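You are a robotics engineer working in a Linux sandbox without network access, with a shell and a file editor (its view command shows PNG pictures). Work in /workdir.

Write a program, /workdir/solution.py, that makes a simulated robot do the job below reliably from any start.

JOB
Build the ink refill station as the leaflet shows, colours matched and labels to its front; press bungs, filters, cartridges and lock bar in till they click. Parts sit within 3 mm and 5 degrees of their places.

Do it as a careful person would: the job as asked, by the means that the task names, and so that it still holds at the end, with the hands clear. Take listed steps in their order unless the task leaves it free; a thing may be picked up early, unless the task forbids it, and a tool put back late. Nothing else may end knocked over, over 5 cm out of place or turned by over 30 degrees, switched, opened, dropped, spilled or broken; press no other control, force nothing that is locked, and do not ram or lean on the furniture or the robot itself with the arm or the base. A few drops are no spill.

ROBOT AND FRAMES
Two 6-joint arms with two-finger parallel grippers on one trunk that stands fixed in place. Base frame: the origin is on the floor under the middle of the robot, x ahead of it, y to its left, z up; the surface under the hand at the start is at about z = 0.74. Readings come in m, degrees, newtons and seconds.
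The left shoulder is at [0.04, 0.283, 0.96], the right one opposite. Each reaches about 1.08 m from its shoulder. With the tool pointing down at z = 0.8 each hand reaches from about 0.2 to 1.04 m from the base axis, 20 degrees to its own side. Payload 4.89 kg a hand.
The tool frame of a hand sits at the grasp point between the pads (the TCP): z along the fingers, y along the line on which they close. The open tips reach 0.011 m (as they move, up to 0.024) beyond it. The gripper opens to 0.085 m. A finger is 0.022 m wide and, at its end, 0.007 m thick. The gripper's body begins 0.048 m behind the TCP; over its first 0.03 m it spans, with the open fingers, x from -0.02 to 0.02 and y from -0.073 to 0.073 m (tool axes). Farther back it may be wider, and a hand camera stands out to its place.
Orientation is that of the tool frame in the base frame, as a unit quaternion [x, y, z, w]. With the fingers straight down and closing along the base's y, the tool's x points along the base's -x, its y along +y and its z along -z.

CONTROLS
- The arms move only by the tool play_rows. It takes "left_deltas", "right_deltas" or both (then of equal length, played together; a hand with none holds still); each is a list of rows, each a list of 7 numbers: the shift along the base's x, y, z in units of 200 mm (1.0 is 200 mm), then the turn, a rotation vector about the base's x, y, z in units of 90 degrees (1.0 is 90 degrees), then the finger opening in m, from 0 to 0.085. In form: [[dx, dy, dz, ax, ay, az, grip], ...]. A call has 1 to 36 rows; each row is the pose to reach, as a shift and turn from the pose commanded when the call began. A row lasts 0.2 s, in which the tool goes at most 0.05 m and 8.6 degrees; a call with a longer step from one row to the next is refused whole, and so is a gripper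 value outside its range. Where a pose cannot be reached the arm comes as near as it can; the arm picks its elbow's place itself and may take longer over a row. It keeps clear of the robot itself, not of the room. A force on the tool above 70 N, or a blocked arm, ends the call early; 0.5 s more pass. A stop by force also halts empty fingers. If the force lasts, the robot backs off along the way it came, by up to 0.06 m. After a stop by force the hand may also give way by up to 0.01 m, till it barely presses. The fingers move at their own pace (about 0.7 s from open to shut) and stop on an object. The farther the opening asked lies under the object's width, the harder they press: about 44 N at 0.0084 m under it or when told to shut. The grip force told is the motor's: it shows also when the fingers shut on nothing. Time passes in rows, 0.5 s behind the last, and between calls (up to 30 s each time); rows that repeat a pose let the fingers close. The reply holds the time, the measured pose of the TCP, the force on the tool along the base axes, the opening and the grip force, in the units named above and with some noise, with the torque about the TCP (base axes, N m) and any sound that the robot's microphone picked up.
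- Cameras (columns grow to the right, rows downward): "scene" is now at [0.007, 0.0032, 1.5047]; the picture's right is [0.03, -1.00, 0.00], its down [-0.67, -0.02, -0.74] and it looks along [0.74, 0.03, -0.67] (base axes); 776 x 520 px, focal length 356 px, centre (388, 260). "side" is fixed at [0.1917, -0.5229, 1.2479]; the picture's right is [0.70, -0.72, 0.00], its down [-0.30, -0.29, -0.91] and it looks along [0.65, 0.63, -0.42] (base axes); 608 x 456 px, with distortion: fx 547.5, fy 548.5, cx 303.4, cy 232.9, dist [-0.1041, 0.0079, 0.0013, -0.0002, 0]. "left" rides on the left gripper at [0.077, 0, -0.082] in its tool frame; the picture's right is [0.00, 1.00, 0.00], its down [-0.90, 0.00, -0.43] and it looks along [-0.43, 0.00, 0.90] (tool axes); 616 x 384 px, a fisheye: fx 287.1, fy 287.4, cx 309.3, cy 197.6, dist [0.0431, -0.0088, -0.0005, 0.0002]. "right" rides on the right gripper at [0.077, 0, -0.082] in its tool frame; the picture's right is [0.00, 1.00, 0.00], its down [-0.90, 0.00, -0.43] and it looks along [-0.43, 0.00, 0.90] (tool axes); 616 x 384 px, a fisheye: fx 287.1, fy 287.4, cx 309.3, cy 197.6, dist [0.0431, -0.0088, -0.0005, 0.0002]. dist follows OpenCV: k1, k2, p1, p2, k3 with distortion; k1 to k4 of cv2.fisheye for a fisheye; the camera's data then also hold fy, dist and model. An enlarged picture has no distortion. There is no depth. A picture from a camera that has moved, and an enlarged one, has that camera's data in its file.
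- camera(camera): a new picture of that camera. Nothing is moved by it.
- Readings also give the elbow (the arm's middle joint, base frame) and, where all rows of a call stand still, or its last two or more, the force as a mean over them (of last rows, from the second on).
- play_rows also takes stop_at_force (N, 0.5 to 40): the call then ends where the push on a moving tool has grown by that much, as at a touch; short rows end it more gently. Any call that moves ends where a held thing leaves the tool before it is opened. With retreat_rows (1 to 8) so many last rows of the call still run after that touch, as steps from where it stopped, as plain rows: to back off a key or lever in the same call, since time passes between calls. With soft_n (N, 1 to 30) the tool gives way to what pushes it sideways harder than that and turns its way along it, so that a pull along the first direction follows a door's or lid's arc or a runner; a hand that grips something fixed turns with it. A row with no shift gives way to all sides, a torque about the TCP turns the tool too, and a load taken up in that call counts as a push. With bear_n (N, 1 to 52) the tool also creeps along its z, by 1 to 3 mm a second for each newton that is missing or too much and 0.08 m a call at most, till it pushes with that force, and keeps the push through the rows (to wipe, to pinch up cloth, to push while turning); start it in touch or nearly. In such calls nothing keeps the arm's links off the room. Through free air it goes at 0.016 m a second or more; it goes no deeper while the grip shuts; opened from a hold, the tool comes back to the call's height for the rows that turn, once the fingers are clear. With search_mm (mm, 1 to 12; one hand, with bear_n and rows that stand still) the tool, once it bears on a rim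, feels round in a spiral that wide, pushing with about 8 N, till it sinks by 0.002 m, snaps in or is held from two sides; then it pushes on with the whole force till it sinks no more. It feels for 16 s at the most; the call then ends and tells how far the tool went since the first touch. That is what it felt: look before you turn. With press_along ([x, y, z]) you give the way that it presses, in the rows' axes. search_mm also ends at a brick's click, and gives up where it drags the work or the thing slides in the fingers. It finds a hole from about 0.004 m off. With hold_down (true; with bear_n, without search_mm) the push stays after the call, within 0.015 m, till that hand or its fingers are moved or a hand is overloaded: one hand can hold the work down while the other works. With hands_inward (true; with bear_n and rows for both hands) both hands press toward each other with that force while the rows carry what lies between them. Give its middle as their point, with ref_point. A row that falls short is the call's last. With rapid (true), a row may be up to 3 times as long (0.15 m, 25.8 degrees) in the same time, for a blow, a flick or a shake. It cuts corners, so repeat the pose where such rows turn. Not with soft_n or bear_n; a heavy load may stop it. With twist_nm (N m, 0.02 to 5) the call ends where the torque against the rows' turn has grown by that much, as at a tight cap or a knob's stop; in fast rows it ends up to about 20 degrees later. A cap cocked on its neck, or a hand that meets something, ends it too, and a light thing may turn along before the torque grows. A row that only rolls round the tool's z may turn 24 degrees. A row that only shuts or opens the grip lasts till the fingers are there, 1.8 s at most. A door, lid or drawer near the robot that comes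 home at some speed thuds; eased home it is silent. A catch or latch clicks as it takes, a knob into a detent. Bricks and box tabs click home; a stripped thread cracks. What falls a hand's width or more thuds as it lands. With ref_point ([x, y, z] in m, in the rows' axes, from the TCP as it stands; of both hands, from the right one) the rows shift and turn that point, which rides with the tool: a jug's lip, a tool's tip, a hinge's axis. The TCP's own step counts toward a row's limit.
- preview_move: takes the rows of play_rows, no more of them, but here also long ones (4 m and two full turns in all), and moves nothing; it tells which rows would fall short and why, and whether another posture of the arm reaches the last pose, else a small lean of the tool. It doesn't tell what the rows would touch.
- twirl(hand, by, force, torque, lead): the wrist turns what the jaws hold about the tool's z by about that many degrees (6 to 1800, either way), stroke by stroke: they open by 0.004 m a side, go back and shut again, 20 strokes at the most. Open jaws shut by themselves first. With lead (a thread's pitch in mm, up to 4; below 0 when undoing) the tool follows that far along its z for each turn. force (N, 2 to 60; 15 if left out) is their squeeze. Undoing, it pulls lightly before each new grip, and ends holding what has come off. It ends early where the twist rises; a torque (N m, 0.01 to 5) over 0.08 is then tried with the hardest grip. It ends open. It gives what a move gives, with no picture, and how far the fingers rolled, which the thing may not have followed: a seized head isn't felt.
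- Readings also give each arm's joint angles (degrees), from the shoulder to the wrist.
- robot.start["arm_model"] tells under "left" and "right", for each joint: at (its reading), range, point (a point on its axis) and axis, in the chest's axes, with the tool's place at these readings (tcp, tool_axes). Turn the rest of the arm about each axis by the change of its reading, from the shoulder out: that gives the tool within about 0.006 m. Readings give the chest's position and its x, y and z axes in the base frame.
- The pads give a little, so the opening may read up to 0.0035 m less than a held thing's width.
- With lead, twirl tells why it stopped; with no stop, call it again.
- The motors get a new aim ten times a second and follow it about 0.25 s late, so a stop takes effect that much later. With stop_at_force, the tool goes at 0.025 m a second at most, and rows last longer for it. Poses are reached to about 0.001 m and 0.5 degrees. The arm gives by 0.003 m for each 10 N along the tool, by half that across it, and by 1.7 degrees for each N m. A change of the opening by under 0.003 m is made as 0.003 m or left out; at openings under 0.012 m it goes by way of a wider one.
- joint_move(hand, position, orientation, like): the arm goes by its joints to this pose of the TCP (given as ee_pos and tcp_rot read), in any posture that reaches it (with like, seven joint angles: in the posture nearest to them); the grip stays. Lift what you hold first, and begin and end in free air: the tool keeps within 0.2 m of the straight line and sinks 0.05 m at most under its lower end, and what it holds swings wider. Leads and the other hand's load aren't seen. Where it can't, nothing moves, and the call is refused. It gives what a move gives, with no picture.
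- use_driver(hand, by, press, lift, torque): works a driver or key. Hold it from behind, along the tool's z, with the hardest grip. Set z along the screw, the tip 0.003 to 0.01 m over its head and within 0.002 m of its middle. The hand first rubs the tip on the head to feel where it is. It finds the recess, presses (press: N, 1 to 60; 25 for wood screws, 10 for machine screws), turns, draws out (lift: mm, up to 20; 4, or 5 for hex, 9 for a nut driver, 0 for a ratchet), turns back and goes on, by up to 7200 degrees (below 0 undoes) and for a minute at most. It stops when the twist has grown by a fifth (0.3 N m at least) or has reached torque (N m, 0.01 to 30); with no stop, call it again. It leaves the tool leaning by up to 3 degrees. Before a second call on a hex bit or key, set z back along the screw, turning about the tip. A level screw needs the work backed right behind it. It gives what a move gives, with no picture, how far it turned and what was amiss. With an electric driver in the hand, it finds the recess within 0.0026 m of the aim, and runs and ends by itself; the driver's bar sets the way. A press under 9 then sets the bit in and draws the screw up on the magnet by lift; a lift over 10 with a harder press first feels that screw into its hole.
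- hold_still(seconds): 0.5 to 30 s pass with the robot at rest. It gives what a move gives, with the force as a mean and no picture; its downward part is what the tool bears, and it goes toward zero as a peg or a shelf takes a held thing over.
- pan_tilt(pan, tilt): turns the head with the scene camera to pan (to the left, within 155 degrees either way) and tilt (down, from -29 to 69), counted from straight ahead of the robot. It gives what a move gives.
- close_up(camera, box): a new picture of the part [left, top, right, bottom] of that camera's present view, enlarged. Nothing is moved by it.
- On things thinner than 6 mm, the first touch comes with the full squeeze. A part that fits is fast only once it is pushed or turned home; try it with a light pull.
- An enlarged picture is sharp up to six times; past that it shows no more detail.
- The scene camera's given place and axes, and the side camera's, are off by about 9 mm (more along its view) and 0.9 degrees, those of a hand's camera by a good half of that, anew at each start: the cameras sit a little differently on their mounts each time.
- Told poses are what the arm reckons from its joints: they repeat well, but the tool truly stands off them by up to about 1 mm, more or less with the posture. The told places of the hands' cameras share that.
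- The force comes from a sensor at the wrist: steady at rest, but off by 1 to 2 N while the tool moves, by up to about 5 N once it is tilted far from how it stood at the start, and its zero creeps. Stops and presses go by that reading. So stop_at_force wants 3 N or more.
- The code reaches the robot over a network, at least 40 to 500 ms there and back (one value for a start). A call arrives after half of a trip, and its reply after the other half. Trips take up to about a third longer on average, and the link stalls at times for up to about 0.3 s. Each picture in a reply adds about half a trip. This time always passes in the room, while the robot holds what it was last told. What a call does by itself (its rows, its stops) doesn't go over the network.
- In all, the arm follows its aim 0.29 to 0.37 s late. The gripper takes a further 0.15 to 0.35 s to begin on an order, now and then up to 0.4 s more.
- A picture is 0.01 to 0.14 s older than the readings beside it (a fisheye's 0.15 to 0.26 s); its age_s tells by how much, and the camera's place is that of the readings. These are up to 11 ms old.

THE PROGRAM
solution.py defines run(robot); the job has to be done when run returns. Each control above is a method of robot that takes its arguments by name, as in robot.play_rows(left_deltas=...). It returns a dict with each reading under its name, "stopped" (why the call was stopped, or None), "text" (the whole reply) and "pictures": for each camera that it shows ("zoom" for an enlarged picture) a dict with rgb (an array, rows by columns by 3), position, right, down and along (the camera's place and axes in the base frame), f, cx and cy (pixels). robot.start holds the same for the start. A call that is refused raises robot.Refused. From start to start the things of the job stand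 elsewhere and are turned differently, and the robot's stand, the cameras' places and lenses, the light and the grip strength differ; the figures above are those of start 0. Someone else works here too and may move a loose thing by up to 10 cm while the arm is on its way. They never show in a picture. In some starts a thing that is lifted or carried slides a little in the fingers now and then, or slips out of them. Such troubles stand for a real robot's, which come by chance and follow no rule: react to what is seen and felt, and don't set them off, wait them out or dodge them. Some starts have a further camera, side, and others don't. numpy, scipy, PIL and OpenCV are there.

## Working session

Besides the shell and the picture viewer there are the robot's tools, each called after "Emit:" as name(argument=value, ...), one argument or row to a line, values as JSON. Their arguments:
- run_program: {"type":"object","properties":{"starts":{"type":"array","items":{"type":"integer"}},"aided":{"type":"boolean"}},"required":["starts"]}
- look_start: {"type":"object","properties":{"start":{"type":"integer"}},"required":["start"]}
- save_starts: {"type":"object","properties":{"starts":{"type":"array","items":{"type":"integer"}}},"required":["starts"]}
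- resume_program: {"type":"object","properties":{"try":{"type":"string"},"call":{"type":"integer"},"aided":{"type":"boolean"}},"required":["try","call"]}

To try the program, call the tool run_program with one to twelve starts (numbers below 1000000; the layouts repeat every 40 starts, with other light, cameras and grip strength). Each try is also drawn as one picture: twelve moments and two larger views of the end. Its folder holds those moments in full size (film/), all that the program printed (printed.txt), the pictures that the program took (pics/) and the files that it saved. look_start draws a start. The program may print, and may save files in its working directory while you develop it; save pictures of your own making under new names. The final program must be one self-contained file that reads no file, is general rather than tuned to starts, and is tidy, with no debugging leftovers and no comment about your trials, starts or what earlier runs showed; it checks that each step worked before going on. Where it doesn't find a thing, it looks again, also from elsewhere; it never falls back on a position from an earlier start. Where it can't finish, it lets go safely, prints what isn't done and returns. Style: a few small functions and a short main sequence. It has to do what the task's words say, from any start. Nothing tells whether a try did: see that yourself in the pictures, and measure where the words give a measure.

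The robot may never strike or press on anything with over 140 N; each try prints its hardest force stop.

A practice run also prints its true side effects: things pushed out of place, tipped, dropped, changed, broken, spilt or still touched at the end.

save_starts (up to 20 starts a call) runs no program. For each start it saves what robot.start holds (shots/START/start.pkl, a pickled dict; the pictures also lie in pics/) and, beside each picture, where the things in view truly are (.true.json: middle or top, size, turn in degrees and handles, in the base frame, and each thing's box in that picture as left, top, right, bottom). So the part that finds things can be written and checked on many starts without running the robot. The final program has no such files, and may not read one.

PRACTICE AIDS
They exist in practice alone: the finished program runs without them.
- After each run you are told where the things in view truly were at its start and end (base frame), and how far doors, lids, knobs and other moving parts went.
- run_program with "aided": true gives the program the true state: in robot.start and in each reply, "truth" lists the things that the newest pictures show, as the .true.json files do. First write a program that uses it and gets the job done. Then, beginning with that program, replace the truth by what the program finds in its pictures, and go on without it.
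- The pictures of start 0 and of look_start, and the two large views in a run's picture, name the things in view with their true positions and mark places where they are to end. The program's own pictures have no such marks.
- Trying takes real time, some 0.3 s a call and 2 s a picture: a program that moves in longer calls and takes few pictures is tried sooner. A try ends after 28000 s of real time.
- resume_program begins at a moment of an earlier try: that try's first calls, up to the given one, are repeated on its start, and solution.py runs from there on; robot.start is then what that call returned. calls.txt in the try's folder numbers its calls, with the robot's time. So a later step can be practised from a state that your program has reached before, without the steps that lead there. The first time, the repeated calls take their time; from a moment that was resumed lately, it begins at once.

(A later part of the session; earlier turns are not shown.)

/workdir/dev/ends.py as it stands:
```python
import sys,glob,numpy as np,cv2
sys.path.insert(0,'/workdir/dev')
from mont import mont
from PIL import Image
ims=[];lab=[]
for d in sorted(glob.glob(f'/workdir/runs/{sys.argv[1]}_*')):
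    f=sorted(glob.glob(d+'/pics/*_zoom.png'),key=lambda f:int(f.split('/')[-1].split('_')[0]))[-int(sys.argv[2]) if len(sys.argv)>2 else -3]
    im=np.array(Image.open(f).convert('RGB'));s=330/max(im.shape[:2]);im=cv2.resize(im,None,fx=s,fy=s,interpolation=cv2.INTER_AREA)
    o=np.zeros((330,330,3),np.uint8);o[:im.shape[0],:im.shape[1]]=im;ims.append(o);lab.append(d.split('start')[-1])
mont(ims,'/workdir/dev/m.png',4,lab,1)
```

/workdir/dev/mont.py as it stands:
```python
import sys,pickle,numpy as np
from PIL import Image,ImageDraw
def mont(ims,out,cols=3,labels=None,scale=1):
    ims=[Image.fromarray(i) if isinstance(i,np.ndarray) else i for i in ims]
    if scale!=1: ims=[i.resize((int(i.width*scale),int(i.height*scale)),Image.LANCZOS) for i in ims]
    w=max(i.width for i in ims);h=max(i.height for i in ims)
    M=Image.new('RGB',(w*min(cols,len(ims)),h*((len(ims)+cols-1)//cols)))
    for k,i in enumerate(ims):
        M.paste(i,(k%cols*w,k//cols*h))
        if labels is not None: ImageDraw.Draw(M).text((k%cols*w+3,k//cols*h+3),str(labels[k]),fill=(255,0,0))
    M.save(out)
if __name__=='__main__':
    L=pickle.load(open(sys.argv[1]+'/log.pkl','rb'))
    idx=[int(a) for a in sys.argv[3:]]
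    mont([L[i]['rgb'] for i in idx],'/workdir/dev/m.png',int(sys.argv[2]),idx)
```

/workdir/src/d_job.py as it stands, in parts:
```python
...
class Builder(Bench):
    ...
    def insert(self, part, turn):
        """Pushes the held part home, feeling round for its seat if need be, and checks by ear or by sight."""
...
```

Emit:
run_program(
  starts=[156,157,158,159,160,161,162,163,164,165,166,167],
)

```text
start 156: the program ran to its end; ended at 961 s after 351 calls; force stops 0; side effects: none; picture: runs/016_start156/film.png
truly, at the start (base frame, m): refill station base middle [0.917, 0.067, 0.779], turned -95.0 degrees; black ink tank middle [0.773, 0.293, 0.779], turned -119.0 degrees; cyan ink tank middle [0.729, 0.184, 0.779], turned -84.0 degrees; magenta ink tank middle [0.829, 0.376, 0.779], turned -97.0 degrees; yellow ink tank middle [0.855, 0.317, 0.779], turned -64.0 degrees; clear dust hood middle [0.969, 0.282, 0.772], turned -92.0 degrees; black rubber bung middle [0.894, -0.168, 0.758], turned -99.0 degrees; white air filter middle [0.935, -0.138, 0.76], turned -99.0 degrees; black refill cartridge middle [0.899, -0.3, 0.761], turned -67.0 degrees; cyan rubber bung middle [0.883, -0.24, 0.758], turned -99.0 degrees; white air filter middle [0.929, -0.174, 0.76], turned -99.0 degrees; cyan refill cartridge middle [0.717, -0.089, 0.761], turned -54.0 degrees; magenta rubber bung middle [0.899, -0.133, 0.758], turned -99.0 degrees; white air filter middle [0.924, -0.209, 0.76], turned -99.0 degrees; magenta refill cartridge middle [0.796, -0.07, 0.761], turned -61.0 degrees; yellow rubber bung middle [0.888, -0.204, 0.758], turned -99.0 degrees
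truly, at the end (base frame, m): refill station base middle [0.698, 0.056, 0.779], turned -90.0 degrees; black ink tank middle [0.739, 0.107, 0.793], turned -90.0 degrees; cyan ink tank middle [0.739, 0.073, 0.793], turned -90.0 degrees; magenta ink tank middle [0.739, 0.039, 0.793], turned -90.0 degrees; yellow ink tank middle [0.739, 0.005, 0.793], turned -90.0 degrees; clear dust hood middle [0.738, 0.056, 0.84], turned -90.0 degrees; black rubber bung middle [0.727, 0.107, 0.834], turned -102.0 degrees; white air filter middle [0.753, 0.005, 0.837], turned -102.0 degrees; black refill cartridge middle [0.654, 0.107, 0.775], turned -90.0 degrees; cyan rubber bung middle [0.727, 0.073, 0.834], turned -102.0 degrees; white air filter middle [0.753, 0.073, 0.837], turned -86.0 degrees; cyan refill cartridge middle [0.654, 0.073, 0.775], turned -90.0 degrees; magenta rubber bung middle [0.727, 0.039, 0.834], turned -102.0 degrees; white air filter middle [0.753, 0.107, 0.837], turned -70.0 degrees; magenta refill cartridge middle [0.654, 0.039, 0.775], turned -90.0 degrees; yellow rubber bung middle [0.727, 0.005, 0.834], turned -102.0 degrees
hood: it slipped out of the fingers; trying again
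The station is built.

start 157: the program ran to its end; ended at 776 s after 340 calls; force stops 0; side effects: none; picture: runs/016_start157/film.png
truly, at the start (base frame, m): refill station base middle [0.954, 0.064, 0.779], turned -110.0 degrees; black ink tank middle [0.715, 0.241, 0.779], turned -133.0 degrees; cyan ink tank middle [0.799, 0.142, 0.779], turned -74.0 degrees; magenta ink tank middle [0.82, 0.42, 0.779], turned -103.0 degrees; yellow ink tank middle [0.728, 0.156, 0.779], turned -96.0 degrees; clear dust hood middle [0.926, 0.322, 0.772], turned -105.0 degrees; black rubber bung middle [0.899, -0.188, 0.758], turned -92.0 degrees; white air filter middle [0.936, -0.154, 0.76], turned -92.0 degrees; black refill cartridge middle [0.74, -0.13, 0.761], turned -117.0 degrees; cyan rubber bung middle [0.896, -0.26, 0.758], turned -92.0 degrees; white air filter middle [0.935, -0.19, 0.76], turned -92.0 degrees; cyan refill cartridge middle [0.883, -0.099, 0.761], turned -114.0 degrees; magenta rubber bung middle [0.9, -0.152, 0.758], turned -92.0 degrees; white air filter middle [0.933, -0.226, 0.76], turned -92.0 degrees; magenta refill cartridge middle [0.718, -0.013, 0.761], turned -97.0 degrees; yellow rubber bung middle [0.897, -0.224, 0.758], turned -92.0 degrees
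truly, at the end (base frame, m): refill station base middle [0.695, 0.054, 0.779], turned -90.0 degrees; black ink tank middle [0.735, 0.105, 0.793], turned -90.0 degrees; cyan ink tank middle [0.735, 0.071, 0.793], turned -90.0 degrees; magenta ink tank middle [0.735, 0.037, 0.793], turned -90.0 degrees; yellow ink tank middle [0.735, 0.003, 0.793], turned -90.0 degrees; clear dust hood middle [0.734, 0.054, 0.84], turned -90.0 degrees; black rubber bung middle [0.723, 0.105, 0.834], turned -90.0 degrees; white air filter middle [0.749, 0.003, 0.837], turned -90.0 degrees; black refill cartridge middle [0.651, 0.105, 0.775], turned -90.0 degrees; cyan rubber bung middle [0.723, 0.071, 0.834], turned -90.0 degrees; white air filter middle [0.749, 0.105, 0.837], turned -75.0 degrees; cyan refill cartridge middle [0.651, 0.071, 0.775], turned -90.0 degrees; magenta rubber bung middle [0.723, 0.037, 0.834], turned -90.0 degrees; white air filter middle [0.749, 0.037, 0.837], turned -90.0 degrees; magenta refill cartridge middle [0.651, 0.037, 0.775], turned -90.0 degrees; yellow rubber bung middle [0.723, 0.003, 0.834], turned -91.0 degrees
The station is built.

start 158: the program ran to its end; ended at 808 s after 325 calls; force stops 0; side effects: none; picture: runs/016_start158/film.png
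truly, at the start (base frame, m): refill station base middle [0.864, 0.07, 0.779], turned -86.0 degrees; black ink tank middle [0.852, 0.324, 0.779], turned -92.0 degrees; cyan ink tank middle [0.833, 0.215, 0.779], turned -52.0 degrees; magenta ink tank middle [0.774, 0.279, 0.779], turned -101.0 degrees; yellow ink tank middle [0.845, 0.277, 0.779], turned -86.0 degrees; clear dust hood middle [0.949, 0.333, 0.772], turned -85.0 degrees; black rubber bung middle [0.892, -0.143, 0.758], turned -88.0 degrees; white air filter middle [0.926, -0.106, 0.76], turned -88.0 degrees; black refill cartridge middle [0.689, -0.147, 0.761], turned -92.0 degrees; cyan rubber bung middle [0.894, -0.215, 0.758], turned -88.0 degrees; white air filter middle [0.928, -0.142, 0.76], turned -88.0 degrees; cyan refill cartridge middle [0.726, -0.086, 0.761], turned -112.0 degrees; magenta rubber bung middle [0.891, -0.107, 0.758], turned -88.0 degrees; white air filter middle [0.929, -0.178, 0.76], turned -88.0 degrees; magenta refill cartridge middle [0.724, 0.015, 0.761], turned -118.0 degrees; yellow rubber bung middle [0.893, -0.179, 0.758], turned -88.0 degrees
truly, at the end (base frame, m): refill station base middle [0.696, 0.056, 0.779], turned -90.0 degrees; black ink tank middle [0.736, 0.107, 0.793], turned -90.0 degrees; cyan ink tank middle [0.737, 0.073, 0.793], turned -90.0 degrees; magenta ink tank middle [0.737, 0.039, 0.793], turned -90.0 degrees; yellow ink tank middle [0.737, 0.005, 0.793], turned -90.0 degrees; clear dust hood middle [0.736, 0.056, 0.84], turned -90.0 degrees; black rubber bung middle [0.724, 0.107, 0.834], turned -91.0 degrees; white air filter middle [0.751, 0.005, 0.837], turned -90.0 degrees; black refill cartridge middle [0.652, 0.107, 0.775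], turned -90.0 degrees; cyan rubber bung middle [0.725, 0.073, 0.834], turned -90.0 degrees; white air filter middle [0.751, 0.039, 0.837], turned -91.0 degrees; cyan refill cartridge middle [0.652, 0.073, 0.775], turned -90.0 degrees; magenta rubber bung middle [0.725, 0.039, 0.834], turned -90.0 degrees; white air filter middle [0.751, 0.073, 0.837], turned -90.0 degrees; magenta refill cartridge middle [0.652, 0.039, 0.775], turned -91.0 degrees; yellow rubber bung middle [0.725, 0.005, 0.834], turned -90.0 degrees
The station is built.

start 159: the program ran to its end; ended at 818 s after 350 calls; force stops 0; side effects: none; picture: runs/016_start159/film.png
truly, at the start (base frame, m): refill station base middle [0.921, 0.07, 0.779], turned -80.0 degrees; black ink tank middle [0.754, 0.275, 0.779], turned -118.0 degrees; cyan ink tank middle [0.78, 0.125, 0.779], turned -93.0 degrees; magenta ink tank middle [0.725, 0.375, 0.779], turned -84.0 degrees; yellow ink tank middle [0.833, 0.311, 0.779], turned -122.0 degrees; clear dust hood middle [0.922, 0.304, 0.772], turned -85.0 degrees; black rubber bung middle [0.899, -0.17, 0.758], turned -84.0 degrees; white air filter middle [0.931, -0.13, 0.76], turned -84.0 degrees; black refill cartridge middle [0.709, -0.208, 0.761], turned -92.0 degrees; cyan rubber bung middle [0.907, -0.241, 0.758], turned -84.0 degrees; white air filter middle [0.935, -0.166, 0.76], turned -84.0 degrees; cyan refill cartridge middle [0.741, -0.053, 0.761], turned -89.0 degrees; magenta rubber bung middle [0.895, -0.134, 0.758], turned -84.0 degrees; white air filter middle [0.939, -0.202, 0.76], turned -84.0 degrees; magenta refill cartridge middle [0.742, 0.0, 0.761], turned -88.0 degrees; yellow rubber bung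 middle [0.903, -0.206, 0.758], turned -84.0 degrees
truly, at the end (base frame, m): refill station base middle [0.646, 0.131, 0.779], turned -92.0 degrees; black ink tank middle [0.688, 0.181, 0.793], turned -92.0 degrees; cyan ink tank middle [0.686, 0.147, 0.793], turned -92.0 degrees; magenta ink tank middle [0.685, 0.113, 0.793], turned -92.0 degrees; yellow ink tank middle [0.684, 0.078, 0.793], turned -93.0 degrees; clear dust hood middle [0.685, 0.129, 0.84], turned -92.0 degrees; black rubber bung middle [0.676, 0.181, 0.835], turned -77.0 degrees; white air filter middle [0.698, 0.078, 0.837], turned -92.0 degrees; black refill cartridge middle [0.603, 0.183, 0.775], turned -93.0 degrees; cyan rubber bung middle [0.674, 0.147, 0.834], turned -92.0 degrees; white air filter middle [0.7, 0.146, 0.837], turned -95.0 degrees; cyan refill cartridge middle [0.602, 0.149, 0.775], turned -92.0 degrees; magenta rubber bung middle [0.673, 0.113, 0.834], turned -92.0 degrees; white air filter middle [0.702, 0.18, 0.837], turned -80.0 degrees; magenta refill cartridge middle [0.601, 0.115, 0.775], turned -92.0 degrees; yellow rubber bung middle [0.672, 0.079, 0.834], turned -92.0 degrees
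The station is built.

start 160: the program ran to its end; ended at 828 s after 326 calls; force stops 0; side effects: none; picture: runs/016_start160/film.png
truly, at the start (base frame, m): refill station base middle [0.954, 0.052, 0.779], turned -97.0 degrees; black ink tank middle [0.747, 0.253, 0.779], turned -74.0 degrees; cyan ink tank middle [0.862, 0.218, 0.779], turned -121.0 degrees; magenta ink tank middle [0.848, 0.428, 0.779], turned -101.0 degrees; yellow ink tank middle [0.827, 0.298, 0.779], turned -101.0 degrees; clear dust hood middle [0.986, 0.31, 0.772], turned -67.0 degrees; black rubber bung middle [0.891, -0.166, 0.758], turned -90.0 degrees; white air filter middle [0.927, -0.129, 0.76], turned -90.0 degrees; black refill cartridge middle [0.688, -0.22, 0.761], turned -87.0 degrees; cyan rubber bung middle [0.891, -0.238, 0.758], turned -90.0 degrees; white air filter middle [0.927, -0.165, 0.76], turned -90.0 degrees; cyan refill cartridge middle [0.737, -0.099, 0.761], turned -62.0 degrees; magenta rubber bung middle [0.891, -0.13, 0.758], turned -90.0 degrees; white air filter middle [0.927, -0.201, 0.76], turned -90.0 degrees; magenta refill cartridge middle [0.816, -0.019, 0.761], turned -115.0 degrees; yellow rubber bung middle [0.891, -0.202, 0.758], turned -90.0 degrees
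truly, at the end (base frame, m): refill station base middle [0.694, 0.055, 0.779], turned -90.0 degrees; black ink tank middle [0.734, 0.106, 0.793], turned -90.0 degrees; cyan ink tank middle [0.734, 0.072, 0.793], turned -90.0 degrees; magenta ink tank middle [0.734, 0.038, 0.793], turned -90.0 degrees; yellow ink tank middle [0.735, 0.004, 0.793], turned -90.0 degrees; clear dust hood middle [0.733, 0.055, 0.84], turned -90.0 degrees; black rubber bung middle [0.722, 0.106, 0.834], turned -89.0 degrees; white air filter middle [0.748, 0.038, 0.837], turned -93.0 degrees; black refill cartridge middle [0.65, 0.105, 0.775], turned -89.0 degrees; cyan rubber bung middle [0.722, 0.072, 0.834], turned -92.0 degrees; white air filter middle [0.748, 0.106, 0.837], turned -76.0 degrees; cyan refill cartridge middle [0.65, 0.071, 0.775], turned -89.0 degrees; magenta rubber bung middle [0.722, 0.038, 0.834], turned -90.0 degrees; white air filter middle [0.748, 0.072, 0.837], turned -92.0 degrees; magenta refill cartridge middle [0.65, 0.037, 0.775], turned -90.0 degrees; yellow rubber bung middle [0.723, 0.004, 0.834], turned -91.0 degrees
The station is built.

start 161: the program ran to its end; ended at 752 s after 339 calls; force stops 0; side effects: none; picture: runs/016_start161/film.png
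truly, at the start (base frame, m): refill station base middle [0.947, 0.048, 0.779], turned -79.0 degrees; black ink tank middle [0.761, 0.236, 0.779], turned -104.0 degrees; cyan ink tank middle [0.745, 0.158, 0.779], turned -70.0 degrees; magenta ink tank middle [0.758, 0.377, 0.779], turned -93.0 degrees; yellow ink tank middle [0.85, 0.249, 0.779], turned -109.0 degrees; clear dust hood middle [0.962, 0.271, 0.772], turned -116.0 degrees; black rubber bung middle [0.899, -0.168, 0.758], turned -96.0 degrees; white air filter middle [0.938, -0.136, 0.76], turned -96.0 degrees; black refill cartridge middle [0.715, -0.113, 0.761], turned -113.0 degrees; cyan rubber bung middle [0.892, -0.24, 0.758], turned -96.0 degrees; white air filter middle [0.935, -0.172, 0.76], turned -96.0 degrees; cyan refill cartridge middle [0.722, -0.036, 0.761], turned -66.0 degrees; magenta rubber bung middle [0.903, -0.132, 0.758], turned -96.0 degrees; white air filter middle [0.931, -0.207, 0.76], turned -96.0 degrees; magenta refill cartridge middle [0.831, -0.128, 0.761], turned -78.0 degrees; yellow rubber bung middle [0.895, -0.204, 0.758], turned -96.0 degrees
truly, at the end (base frame, m): refill station base middle [0.694, 0.055, 0.779], turned -90.0 degrees; black ink tank middle [0.734, 0.105, 0.793], turned -90.0 degrees; cyan ink tank middle [0.734, 0.071, 0.793], turned -90.0 degrees; magenta ink tank middle [0.734, 0.038, 0.793], turned -90.0 degrees; yellow ink tank middle [0.733, 0.004, 0.793], turned -90.0 degrees; clear dust hood middle [0.733, 0.055, 0.84], turned -90.0 degrees; black rubber bung middle [0.722, 0.106, 0.834], turned -104.0 degrees; white air filter middle [0.747, 0.004, 0.837], turned -103.0 degrees; black refill cartridge middle [0.65, 0.106, 0.775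], turned -91.0 degrees; cyan rubber bung middle [0.722, 0.071, 0.834], turned -88.0 degrees; white air filter middle [0.748, 0.071, 0.837], turned -89.0 degrees; cyan refill cartridge middle [0.65, 0.072, 0.775], turned -90.0 degrees; magenta rubber bung middle [0.722, 0.038, 0.834], turned -105.0 degrees; white air filter middle [0.748, 0.105, 0.837], turned -73.0 degrees; magenta refill cartridge middle [0.65, 0.038, 0.775], turned -90.0 degrees; yellow rubber bung middle [0.721, 0.004, 0.834], turned -88.0 degrees
The station is built.

start 162: the program ran to its end; ended at 846 s after 322 calls; force stops 0; side effects: none; picture: runs/016_start162/film.png
truly, at the start (base frame, m): refill station base middle [0.902, 0.067, 0.779], turned -96.0 degrees; black ink tank middle [0.739, 0.333, 0.779], turned -99.0 degrees; cyan ink tank middle [0.854, 0.221, 0.779], turned -116.0 degrees; magenta ink tank middle [0.746, 0.403, 0.779], turned -83.0 degrees; yellow ink tank middle [0.792, 0.278, 0.779], turned -85.0 degrees; clear dust hood middle [0.94, 0.312, 0.772], turned -87.0 degrees; black rubber bung middle [0.893, -0.128, 0.758], turned -86.0 degrees; white air filter middle [0.927, -0.09, 0.76], turned -86.0 degrees; black refill cartridge middle [0.743, -0.208, 0.761], turned -101.0 degrees; cyan rubber bung middle [0.898, -0.2, 0.758], turned -86.0 degrees; white air filter middle [0.929, -0.126, 0.76], turned -86.0 degrees; cyan refill cartridge middle [0.747, -0.139, 0.761], turned -115.0 degrees; magenta rubber bung middle [0.891, -0.092, 0.758], turned -86.0 degrees; white air filter middle [0.932, -0.162, 0.76], turned -86.0 degrees; magenta refill cartridge middle [0.702, -0.018, 0.761], turned -89.0 degrees; yellow rubber bung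 middle [0.896, -0.164, 0.758], turned -86.0 degrees
truly, at the end (base frame, m): refill station base middle [0.699, 0.055, 0.779], turned -91.0 degrees; black ink tank middle [0.74, 0.106, 0.793], turned -91.0 degrees; cyan ink tank middle [0.739, 0.071, 0.793], turned -91.0 degrees; magenta ink tank middle [0.739, 0.038, 0.793], turned -91.0 degrees; yellow ink tank middle [0.738, 0.004, 0.793], turned -91.0 degrees; clear dust hood middle [0.739, 0.054, 0.84], turned -91.0 degrees; black rubber bung middle [0.728, 0.106, 0.834], turned -91.0 degrees; white air filter middle [0.752, 0.004, 0.837], turned -118.0 degrees; black refill cartridge middle [0.655, 0.106, 0.775], turned -91.0 degrees; cyan rubber bung middle [0.727, 0.071, 0.834], turned -91.0 degrees; white air filter middle [0.753, 0.038, 0.837], turned -91.0 degrees; cyan refill cartridge middle [0.655, 0.072, 0.775], turned -90.0 degrees; magenta rubber bung middle [0.727, 0.038, 0.834], turned -91.0 degrees; white air filter middle [0.754, 0.105, 0.837], turned -75.0 degrees; magenta refill cartridge middle [0.654, 0.038, 0.775], turned -91.0 degrees; yellow rubber bung middle [0.726, 0.004, 0.834], turned -88.0 degrees
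The station is built.

start 163: the program ran to its end; ended at 835 s after 359 calls; force stops 0; side effects: none; picture: runs/016_start163/film.png
truly, at the start (base frame, m): refill station base middle [0.913, 0.056, 0.779], turned -93.0 degrees; black ink tank middle [0.763, 0.307, 0.779], turned -113.0 degrees; cyan ink tank middle [0.777, 0.19, 0.779], turned -112.0 degrees; magenta ink tank middle [0.795, 0.43, 0.779], turned -115.0 degrees; yellow ink tank middle [0.879, 0.257, 0.779], turned -64.0 degrees; clear dust hood middle [0.971, 0.26, 0.772], turned -84.0 degrees; black rubber bung middle [0.878, -0.168, 0.758], turned -92.0 degrees; white air filter middle [0.915, -0.134, 0.76], turned -92.0 degrees; black refill cartridge middle [0.746, -0.217, 0.761], turned -107.0 degrees; cyan rubber bung middle [0.875, -0.24, 0.758], turned -92.0 degrees; white air filter middle [0.914, -0.169, 0.76], turned -92.0 degrees; cyan refill cartridge middle [0.734, -0.066, 0.761], turned -70.0 degrees; magenta rubber bung middle [0.879, -0.132, 0.758], turned -92.0 degrees; white air filter middle [0.912, -0.205, 0.76], turned -92.0 degrees; magenta refill cartridge middle [0.787, -0.022, 0.761], turned -96.0 degrees; yellow rubber bung middle [0.876, -0.204, 0.758], turned -92.0 degrees
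truly, at the end (base frame, m): refill station base middle [0.699, 0.055, 0.779], turned -90.0 degrees; black ink tank middle [0.739, 0.106, 0.793], turned -90.0 degrees; cyan ink tank middle [0.739, 0.072, 0.793], turned -90.0 degrees; magenta ink tank middle [0.739, 0.038, 0.793], turned -90.0 degrees; yellow ink tank middle [0.739, 0.004, 0.793], turned -90.0 degrees; clear dust hood middle [0.738, 0.055, 0.84], turned -90.0 degrees; black rubber bung middle [0.727, 0.106, 0.834], turned -90.0 degrees; white air filter middle [0.753, 0.004, 0.837], turned -117.0 degrees; black refill cartridge middle [0.655, 0.106, 0.775], turned -90.0 degrees; cyan rubber bung middle [0.727, 0.072, 0.834], turned -89.0 degrees; white air filter middle [0.753, 0.038, 0.837], turned -88.0 degrees; cyan refill cartridge middle [0.655, 0.072, 0.775], turned -90.0 degrees; magenta rubber bung middle [0.727, 0.038, 0.834], turned -90.0 degrees; white air filter middle [0.753, 0.072, 0.837], turned -87.0 degrees; magenta refill cartridge middle [0.655, 0.038, 0.775], turned -90.0 degrees; yellow rubber bung middle [0.727, 0.004, 0.834], turned -89.0 degrees
hood: it is no longer where it was; trying again
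The station is built.

start 164: the program ran to its end; ended at 817 s after 323 calls; force stops 0; side effects: none; picture: runs/016_start164/film.png
truly, at the start (base frame, m): refill station base middle [0.943, 0.045, 0.779], turned -96.0 degrees; black ink tank middle [0.734, 0.226, 0.779], turned -73.0 degrees; cyan ink tank middle [0.916, 0.181, 0.779], turned -89.0 degrees; magenta ink tank middle [0.872, 0.368, 0.779], turned -66.0 degrees; yellow ink tank middle [0.775, 0.294, 0.779], turned -49.0 degrees; clear dust hood middle [0.95, 0.344, 0.772], turned -91.0 degrees; black rubber bung middle [0.882, -0.132, 0.758], turned -92.0 degrees; white air filter middle [0.919, -0.098, 0.76], turned -92.0 degrees; black refill cartridge middle [0.869, -0.277, 0.761], turned -59.0 degrees; cyan rubber bung middle [0.879, -0.204, 0.758], turned -92.0 degrees; white air filter middle [0.918, -0.134, 0.76], turned -92.0 degrees; cyan refill cartridge middle [0.706, -0.032, 0.761], turned -73.0 degrees; magenta rubber bung middle [0.883, -0.096, 0.758], turned -92.0 degrees; white air filter middle [0.917, -0.17, 0.76], turned -92.0 degrees; magenta refill cartridge middle [0.747, -0.091, 0.761], turned -114.0 degrees; yellow rubber bung middle [0.881, -0.168, 0.758], turned -92.0 degrees
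truly, at the end (base frame, m): refill station base middle [0.699, 0.057, 0.779], turned -90.0 degrees; black ink tank middle [0.739, 0.108, 0.793], turned -90.0 degrees; cyan ink tank middle [0.739, 0.074, 0.793], turned -90.0 degrees; magenta ink tank middle [0.739, 0.04, 0.793], turned -90.0 degrees; yellow ink tank middle [0.739, 0.006, 0.793], turned -90.0 degrees; clear dust hood middle [0.738, 0.057, 0.84], turned -90.0 degrees; black rubber bung middle [0.727, 0.108, 0.834], turned -92.0 degrees; white air filter middle [0.753, 0.006, 0.837], turned -93.0 degrees; black refill cartridge middle [0.655, 0.108, 0.775], turned -90.0 degrees; cyan rubber bung middle [0.727, 0.074, 0.834], turned -93.0 degrees; white air filter middle [0.753, 0.108, 0.837], turned -79.0 degrees; cyan refill cartridge middle [0.655, 0.074, 0.775], turned -90.0 degrees; magenta rubber bung middle [0.727, 0.041, 0.834], turned -92.0 degrees; white air filter middle [0.753, 0.04, 0.837], turned -97.0 degrees; magenta refill cartridge middle [0.655, 0.04, 0.775], turned -90.0 degrees; yellow rubber bung middle [0.727, 0.006, 0.835], turned -93.0 degrees
The station is built.

start 165: the program ran to its end; ended at 963 s after 388 calls; force stops 0; side effects: none; picture: runs/016_start165/film.png
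truly, at the start (base frame, m): refill station base middle [0.885, 0.038, 0.779], turned -92.0 degrees; black ink tank middle [0.84, 0.327, 0.779], turned -90.0 degrees; cyan ink tank middle [0.778, 0.216, 0.779], turned -119.0 degrees; magenta ink tank middle [0.735, 0.383, 0.779], turned -74.0 degrees; yellow ink tank middle [0.855, 0.189, 0.779], turned -82.0 degrees; clear dust hood middle [0.94, 0.342, 0.772], turned -74.0 degrees; black rubber bung middle [0.911, -0.174, 0.758], turned -90.0 degrees; white air filter middle [0.948, -0.138, 0.76], turned -90.0 degrees; black refill cartridge middle [0.813, -0.26, 0.761], turned -79.0 degrees; cyan rubber bung middle [0.911, -0.246, 0.758], turned -90.0 degrees; white air filter middle [0.947, -0.174, 0.76], turned -90.0 degrees; cyan refill cartridge middle [0.771, -0.146, 0.761], turned -64.0 degrees; magenta rubber bung middle [0.912, -0.138, 0.758], turned -90.0 degrees; white air filter middle [0.947, -0.21, 0.76], turned -90.0 degrees; magenta refill cartridge middle [0.726, -0.013, 0.761], turned -95.0 degrees; yellow rubber bung middle [0.911, -0.21, 0.758], turned -90.0 degrees
truly, at the end (base frame, m): refill station base middle [0.699, 0.055, 0.779], turned -90.0 degrees; black ink tank middle [0.74, 0.106, 0.793], turned -90.0 degrees; cyan ink tank middle [0.74, 0.072, 0.793], turned -90.0 degrees; magenta ink tank middle [0.74, 0.038, 0.793], turned -90.0 degrees; yellow ink tank middle [0.74, 0.004, 0.793], turned -90.0 degrees; clear dust hood middle [0.74, 0.055, 0.84], turned -90.0 degrees; black rubber bung middle [0.728, 0.106, 0.834], turned -92.0 degrees; white air filter middle [0.754, 0.004, 0.837], turned -95.0 degrees; black refill cartridge middle [0.655, 0.106, 0.775], turned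 -90.0 degrees; cyan rubber bung middle [0.728, 0.072, 0.834], turned -93.0 degrees; white air filter middle [0.754, 0.038, 0.837], turned -94.0 degrees; cyan refill cartridge middle [0.655, 0.072, 0.775], turned -90.0 degrees; magenta rubber bung middle [0.728, 0.038, 0.834], turned -93.0 degrees; white air filter middle [0.754, 0.072, 0.837], turned -94.0 degrees; magenta refill cartridge middle [0.655, 0.038, 0.775], turned -90.0 degrees; yellow rubber bung middle [0.728, 0.004, 0.834], turned -93.0 degrees
lock bar: it slipped out of the fingers; trying again
The station is built.

start 166: the program ran to its end; ended at 803 s after 319 calls; force stops 0; side effects: none; picture: runs/016_start166/film.png
truly, at the start (base frame, m): refill station base middle [0.868, 0.042, 0.779], turned -86.0 degrees; black ink tank middle [0.714, 0.332, 0.779], turned -97.0 degrees; cyan ink tank middle [0.787, 0.182, 0.779], turned -72.0 degrees; magenta ink tank middle [0.843, 0.409, 0.779], turned -65.0 degrees; yellow ink tank middle [0.813, 0.303, 0.779], turned -106.0 degrees; clear dust hood middle [0.94, 0.246, 0.772], turned -83.0 degrees; black rubber bung middle [0.886, -0.181, 0.758], turned -85.0 degrees; white air filter middle [0.919, -0.142, 0.76], turned -85.0 degrees; black refill cartridge middle [0.7, -0.172, 0.761], turned -94.0 degrees; cyan rubber bung middle [0.891, -0.253, 0.758], turned -85.0 degrees; white air filter middle [0.922, -0.178, 0.76], turned -85.0 degrees; cyan refill cartridge middle [0.763, -0.154, 0.761], turned -91.0 degrees; magenta rubber bung middle [0.883, -0.145, 0.758], turned -85.0 degrees; white air filter middle [0.924, -0.214, 0.76], turned -85.0 degrees; magenta refill cartridge middle [0.759, -0.109, 0.761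], turned -115.0 degrees; yellow rubber bung middle [0.889, -0.217, 0.758], turned -85.0 degrees
truly, at the end (base frame, m): refill station base middle [0.696, 0.054, 0.779], turned -90.0 degrees; black ink tank middle [0.736, 0.106, 0.793], turned -90.0 degrees; cyan ink tank middle [0.736, 0.072, 0.793], turned -89.0 degrees; magenta ink tank middle [0.736, 0.037, 0.793], turned -89.0 degrees; yellow ink tank middle [0.737, 0.004, 0.793], turned -89.0 degrees; clear dust hood middle [0.736, 0.054, 0.84], turned -90.0 degrees; black rubber bung middle [0.724, 0.106, 0.834], turned -88.0 degrees; white air filter middle [0.751, 0.004, 0.837], turned -87.0 degrees; black refill cartridge middle [0.652, 0.105, 0.775], turned -89.0 degrees; cyan rubber bung middle [0.724, 0.072, 0.834], turned -86.0 degrees; white air filter middle [0.75, 0.072, 0.837], turned -87.0 degrees; cyan refill cartridge middle [0.652, 0.071, 0.775], turned -89.0 degrees; magenta rubber bung middle [0.724, 0.037, 0.834], turned -88.0 degrees; white air filter middle [0.75, 0.106, 0.837], turned -72.0 degrees; magenta refill cartridge middle [0.652, 0.037, 0.775], turned -89.0 degrees; yellow rubber bung middle [0.725, 0.004, 0.834], turned -87.0 degrees
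The station is built.

start 167: the program ran to its end; ended at 822 s after 336 calls; force stops 0; side effects: none; picture: runs/016_start167/film.png
truly, at the start (base frame, m): refill station base middle [0.934, 0.059, 0.779], turned -105.0 degrees; black ink tank middle [0.822, 0.343, 0.779], turned -90.0 degrees; cyan ink tank middle [0.742, 0.169, 0.779], turned -119.0 degrees; magenta ink tank middle [0.866, 0.421, 0.779], turned -61.0 degrees; yellow ink tank middle [0.822, 0.267, 0.779], turned -84.0 degrees; clear dust hood middle [0.952, 0.334, 0.772], turned -85.0 degrees; black rubber bung middle [0.882, -0.192, 0.758], turned -94.0 degrees; white air filter middle [0.921, -0.159, 0.76], turned -94.0 degrees; black refill cartridge middle [0.722, -0.235, 0.761], turned -98.0 degrees; cyan rubber bung middle [0.876, -0.263, 0.758], turned -94.0 degrees; white air filter middle [0.918, -0.194, 0.76], turned -94.0 degrees; cyan refill cartridge middle [0.744, -0.134, 0.761], turned -74.0 degrees; magenta rubber bung middle [0.885, -0.156, 0.758], turned -94.0 degrees; white air filter middle [0.915, -0.23, 0.76], turned -94.0 degrees; magenta refill cartridge middle [0.773, -0.047, 0.761], turned -57.0 degrees; yellow rubber bung middle [0.879, -0.227, 0.758], turned -94.0 degrees
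truly, at the end (base frame, m): refill station base middle [0.699, 0.057, 0.779], turned -90.0 degrees; black ink tank middle [0.739, 0.108, 0.793], turned -91.0 degrees; cyan ink tank middle [0.739, 0.074, 0.793], turned -91.0 degrees; magenta ink tank middle [0.739, 0.04, 0.793], turned -90.0 degrees; yellow ink tank middle [0.738, 0.006, 0.793], turned -91.0 degrees; clear dust hood middle [0.738, 0.057, 0.84], turned -90.0 degrees; black rubber bung middle [0.727, 0.108, 0.834], turned -92.0 degrees; white air filter middle [0.752, 0.006, 0.837], turned -108.0 degrees; black refill cartridge middle [0.655, 0.109, 0.775], turned -91.0 degrees; cyan rubber bung middle [0.727, 0.074, 0.834], turned -88.0 degrees; white air filter middle [0.753, 0.04, 0.837], turned -91.0 degrees; cyan refill cartridge middle [0.655, 0.075, 0.775], turned -90.0 degrees; magenta rubber bung middle [0.727, 0.04, 0.834], turned -91.0 degrees; white air filter middle [0.753, 0.108, 0.837], turned -61.0 degrees; magenta refill cartridge middle [0.655, 0.041, 0.775], turned -91.0 degrees; yellow rubber bung middle [0.726, 0.006, 0.835], turned -91.0 degrees
The station is built.
```

```bash
cd /workdir; head -3 runs/016_start159/calls.txt | cut -c1-200; cat > /tmp/v.py <<'EOF'
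import sys,glob,numpy as np,cv2
sys.path.insert(0,'/workdir/dev')
from mont import mont
from PIL import Image
F=sorted(glob.glob('/workdir/runs/016_start159/pics/*_zoom.png'),key=lambda f:int(f.split('/')[-1].split('_')[0]));print(len(F))
ims=[];lab=[]
for f in F[26:54]:
    im=np.array(Image.open(f).convert('RGB'));s=190/max(im.shape[:2]);im=cv2.resize(im,None,fx=s,fy=s,interpolation=cv2.INTER_AREA)
    o=np.zeros((190,190,3),np.uint8);o[:im.shape[0],:im.shape[1]]=im;ims.append(o);lab.append(f.split('/')[-1][:3])
mont(ims,'/workdir/dev/m159.png',7,lab,1)
EOF
python3 /tmp/v.py; python3 dev/ends.py 016 8; mv dev/m.png dev/m_yellow.png; python3 dev/ends.py 016 3
```

```text
1 2.9 s play_rows
2 5.5 s play_rows
3 5.5 s close_up
92
```

View /workdir/dev/m159.png

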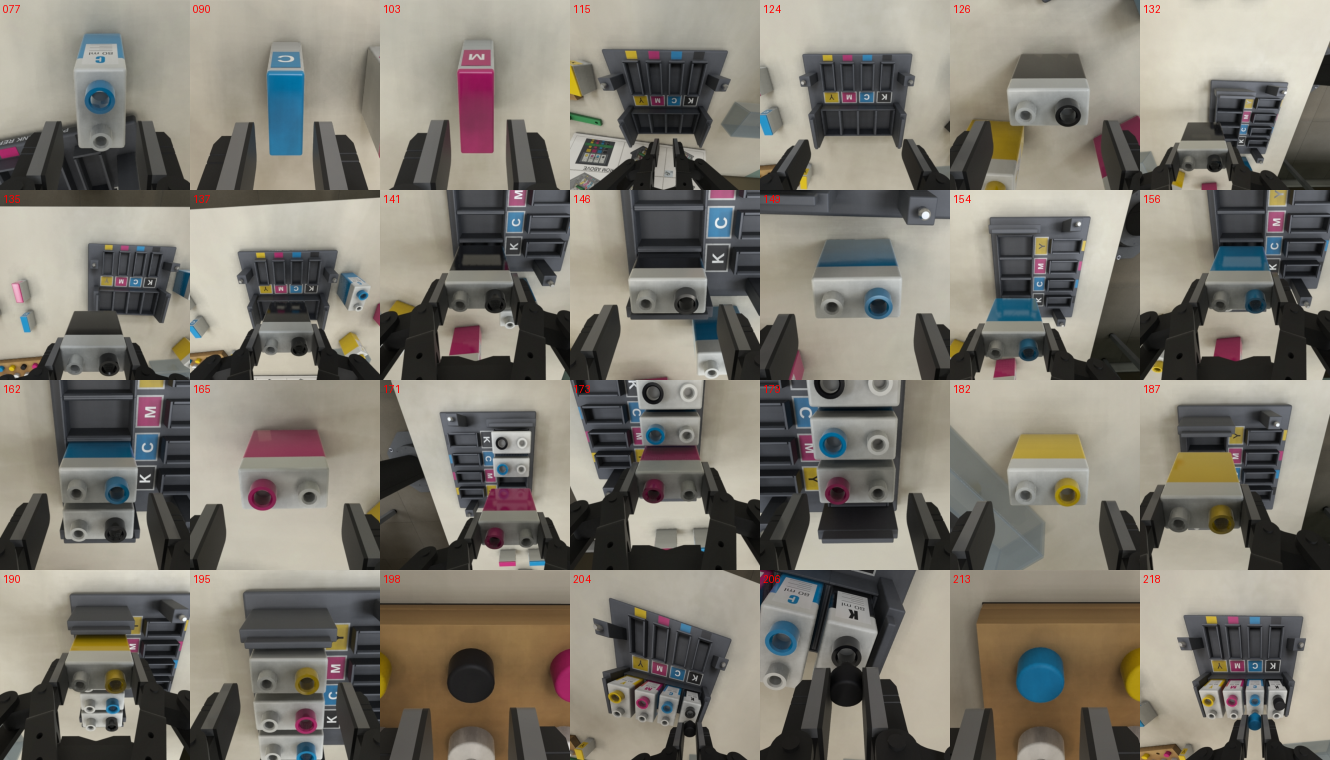

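View /workdir/dev/m_yellow.png

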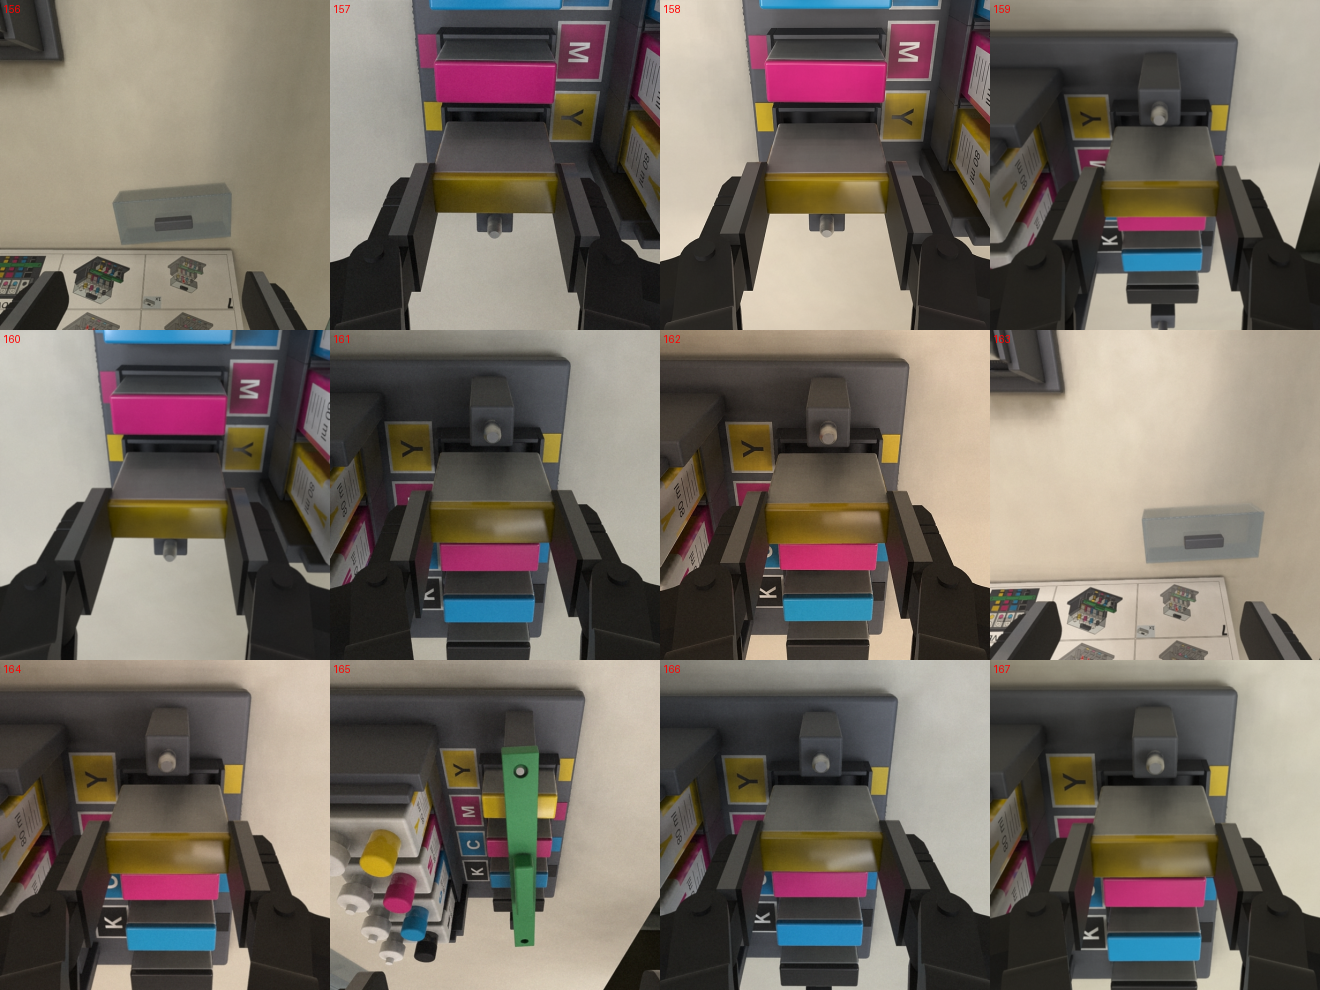

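View /workdir/dev/m.png

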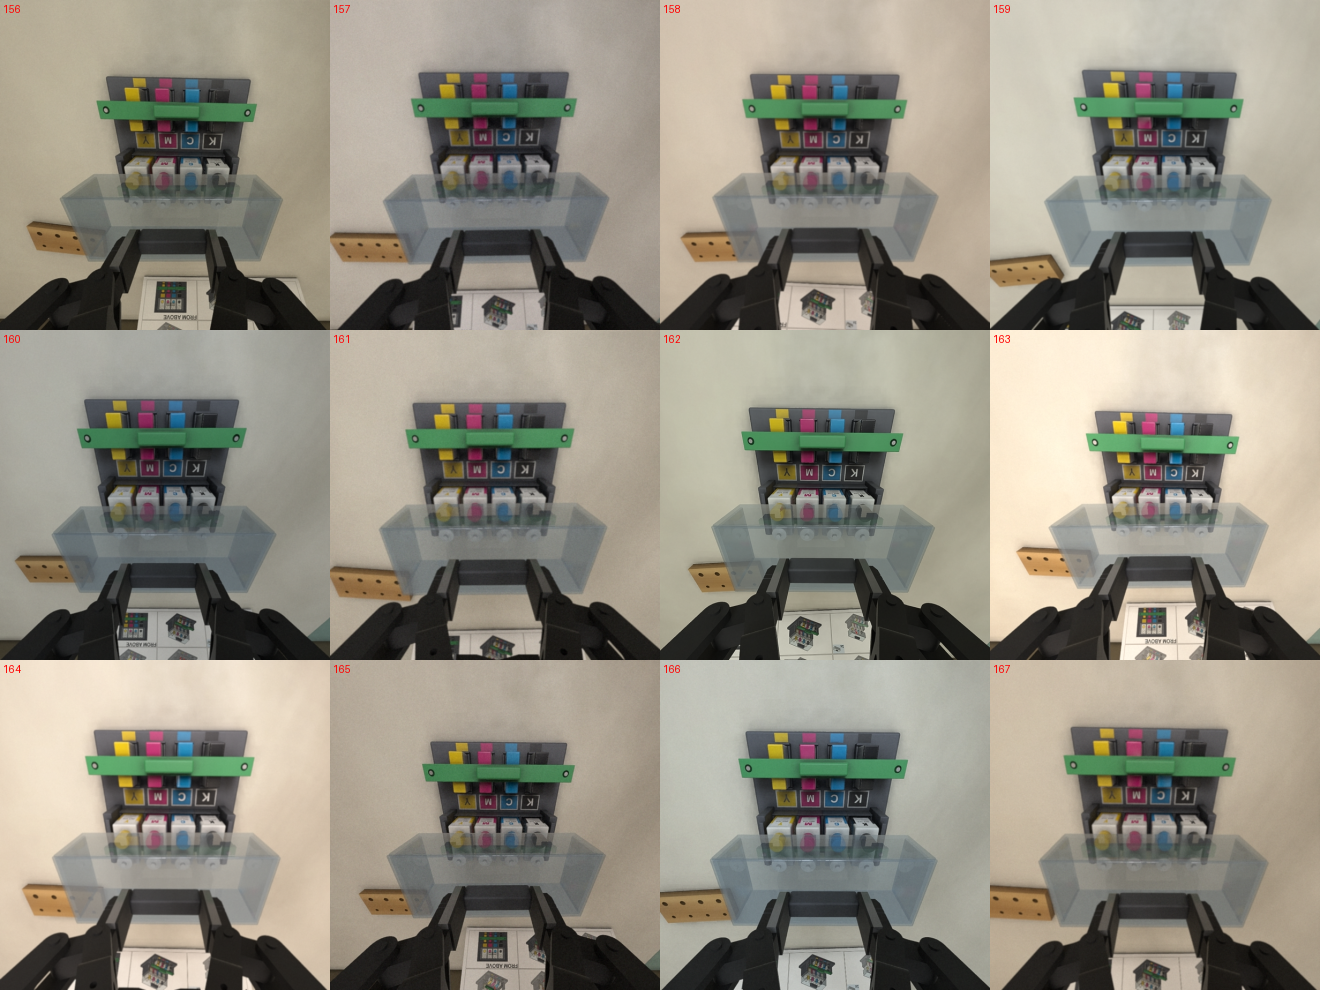

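```bash
cd /workdir; cat > dev/fronts.py <<'EOF'
import sys,glob,numpy as np,cv2
sys.path.insert(0,'/workdir/dev')
from mont import mont
from PIL import Image
ims=[];lab=[]
for d in sorted(glob.glob(f'/workdir/runs/{sys.argv[1]}_*')):
    im=np.array(Image.open(sorted(glob.glob(d+'/film/*'))[-1]).convert('RGB'))
    m=cv2.inRange(cv2.cvtColor(im,cv2.COLOR_RGB2HSV),(52,95,60),(80,255,255));m[:150]=0;m[:,:190]=0;m[:,400:]=0;m[300:]=0
    n,_,st,c=cv2.connectedComponentsWithStats(m);x,y=c[1+st[1:,4].argmax()].astype(int)
    ims.append(cv2.resize(im[y-34:y+30,x-36:x+36],None,fx=4.6,fy=4.6,interpolation=cv2.INTER_LANCZOS4));lab.append(d.split('start')[-1])
mont(ims,'/workdir/dev/m.png',4,lab,1)
EOF
python3 dev/fronts.py 016
```

```text
(no output)
```

View /workdir/dev/m.png

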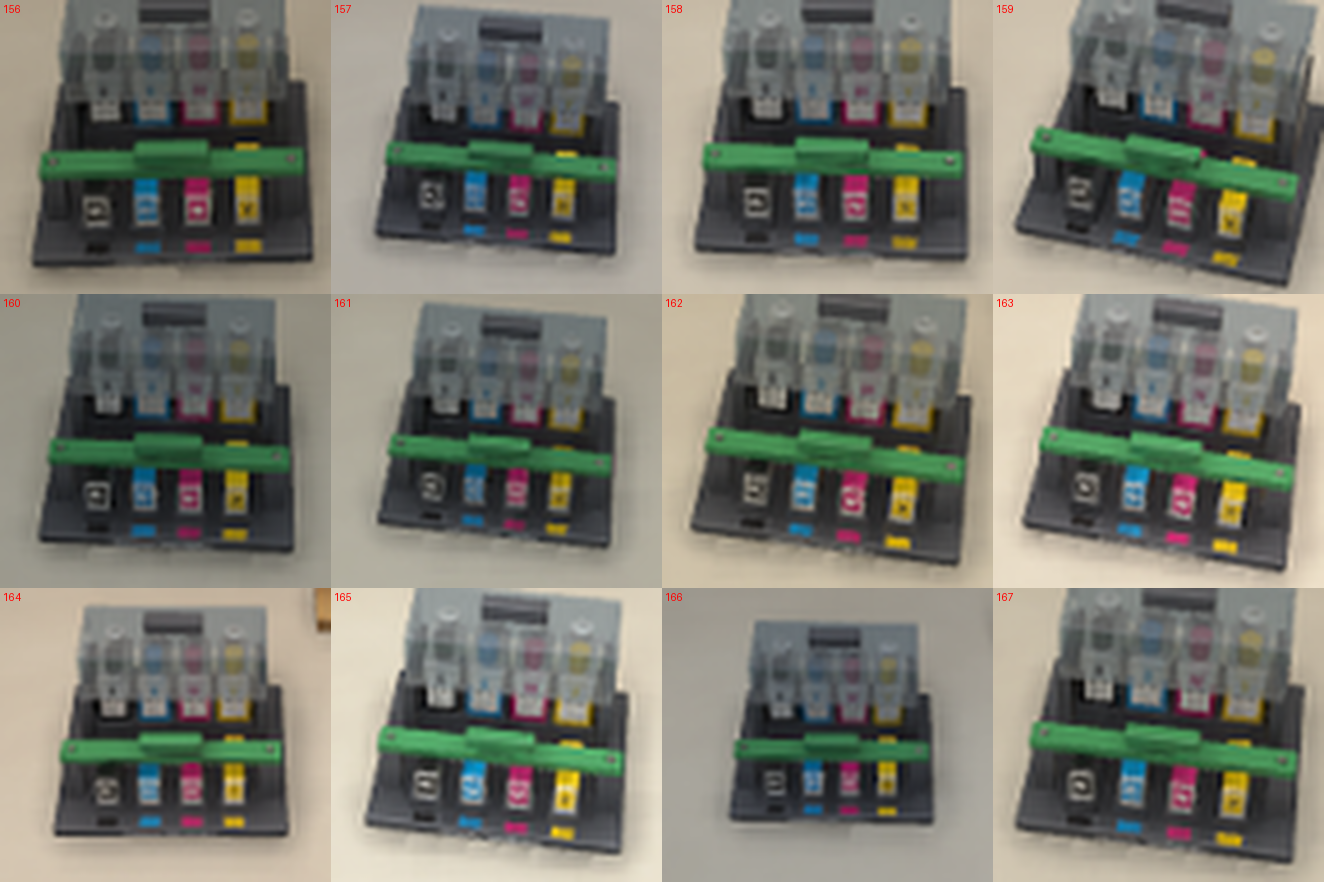

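```bash
cd /workdir; cp solution.py dev/final_016.py; md5sum solution.py runs/016_start156/solution.py
```

```text
23d8a4f8d71241ef764cec23646aa3f4  solution.py
23d8a4f8d71241ef764cec23646aa3f4  runs/016_start156/solution.py
```

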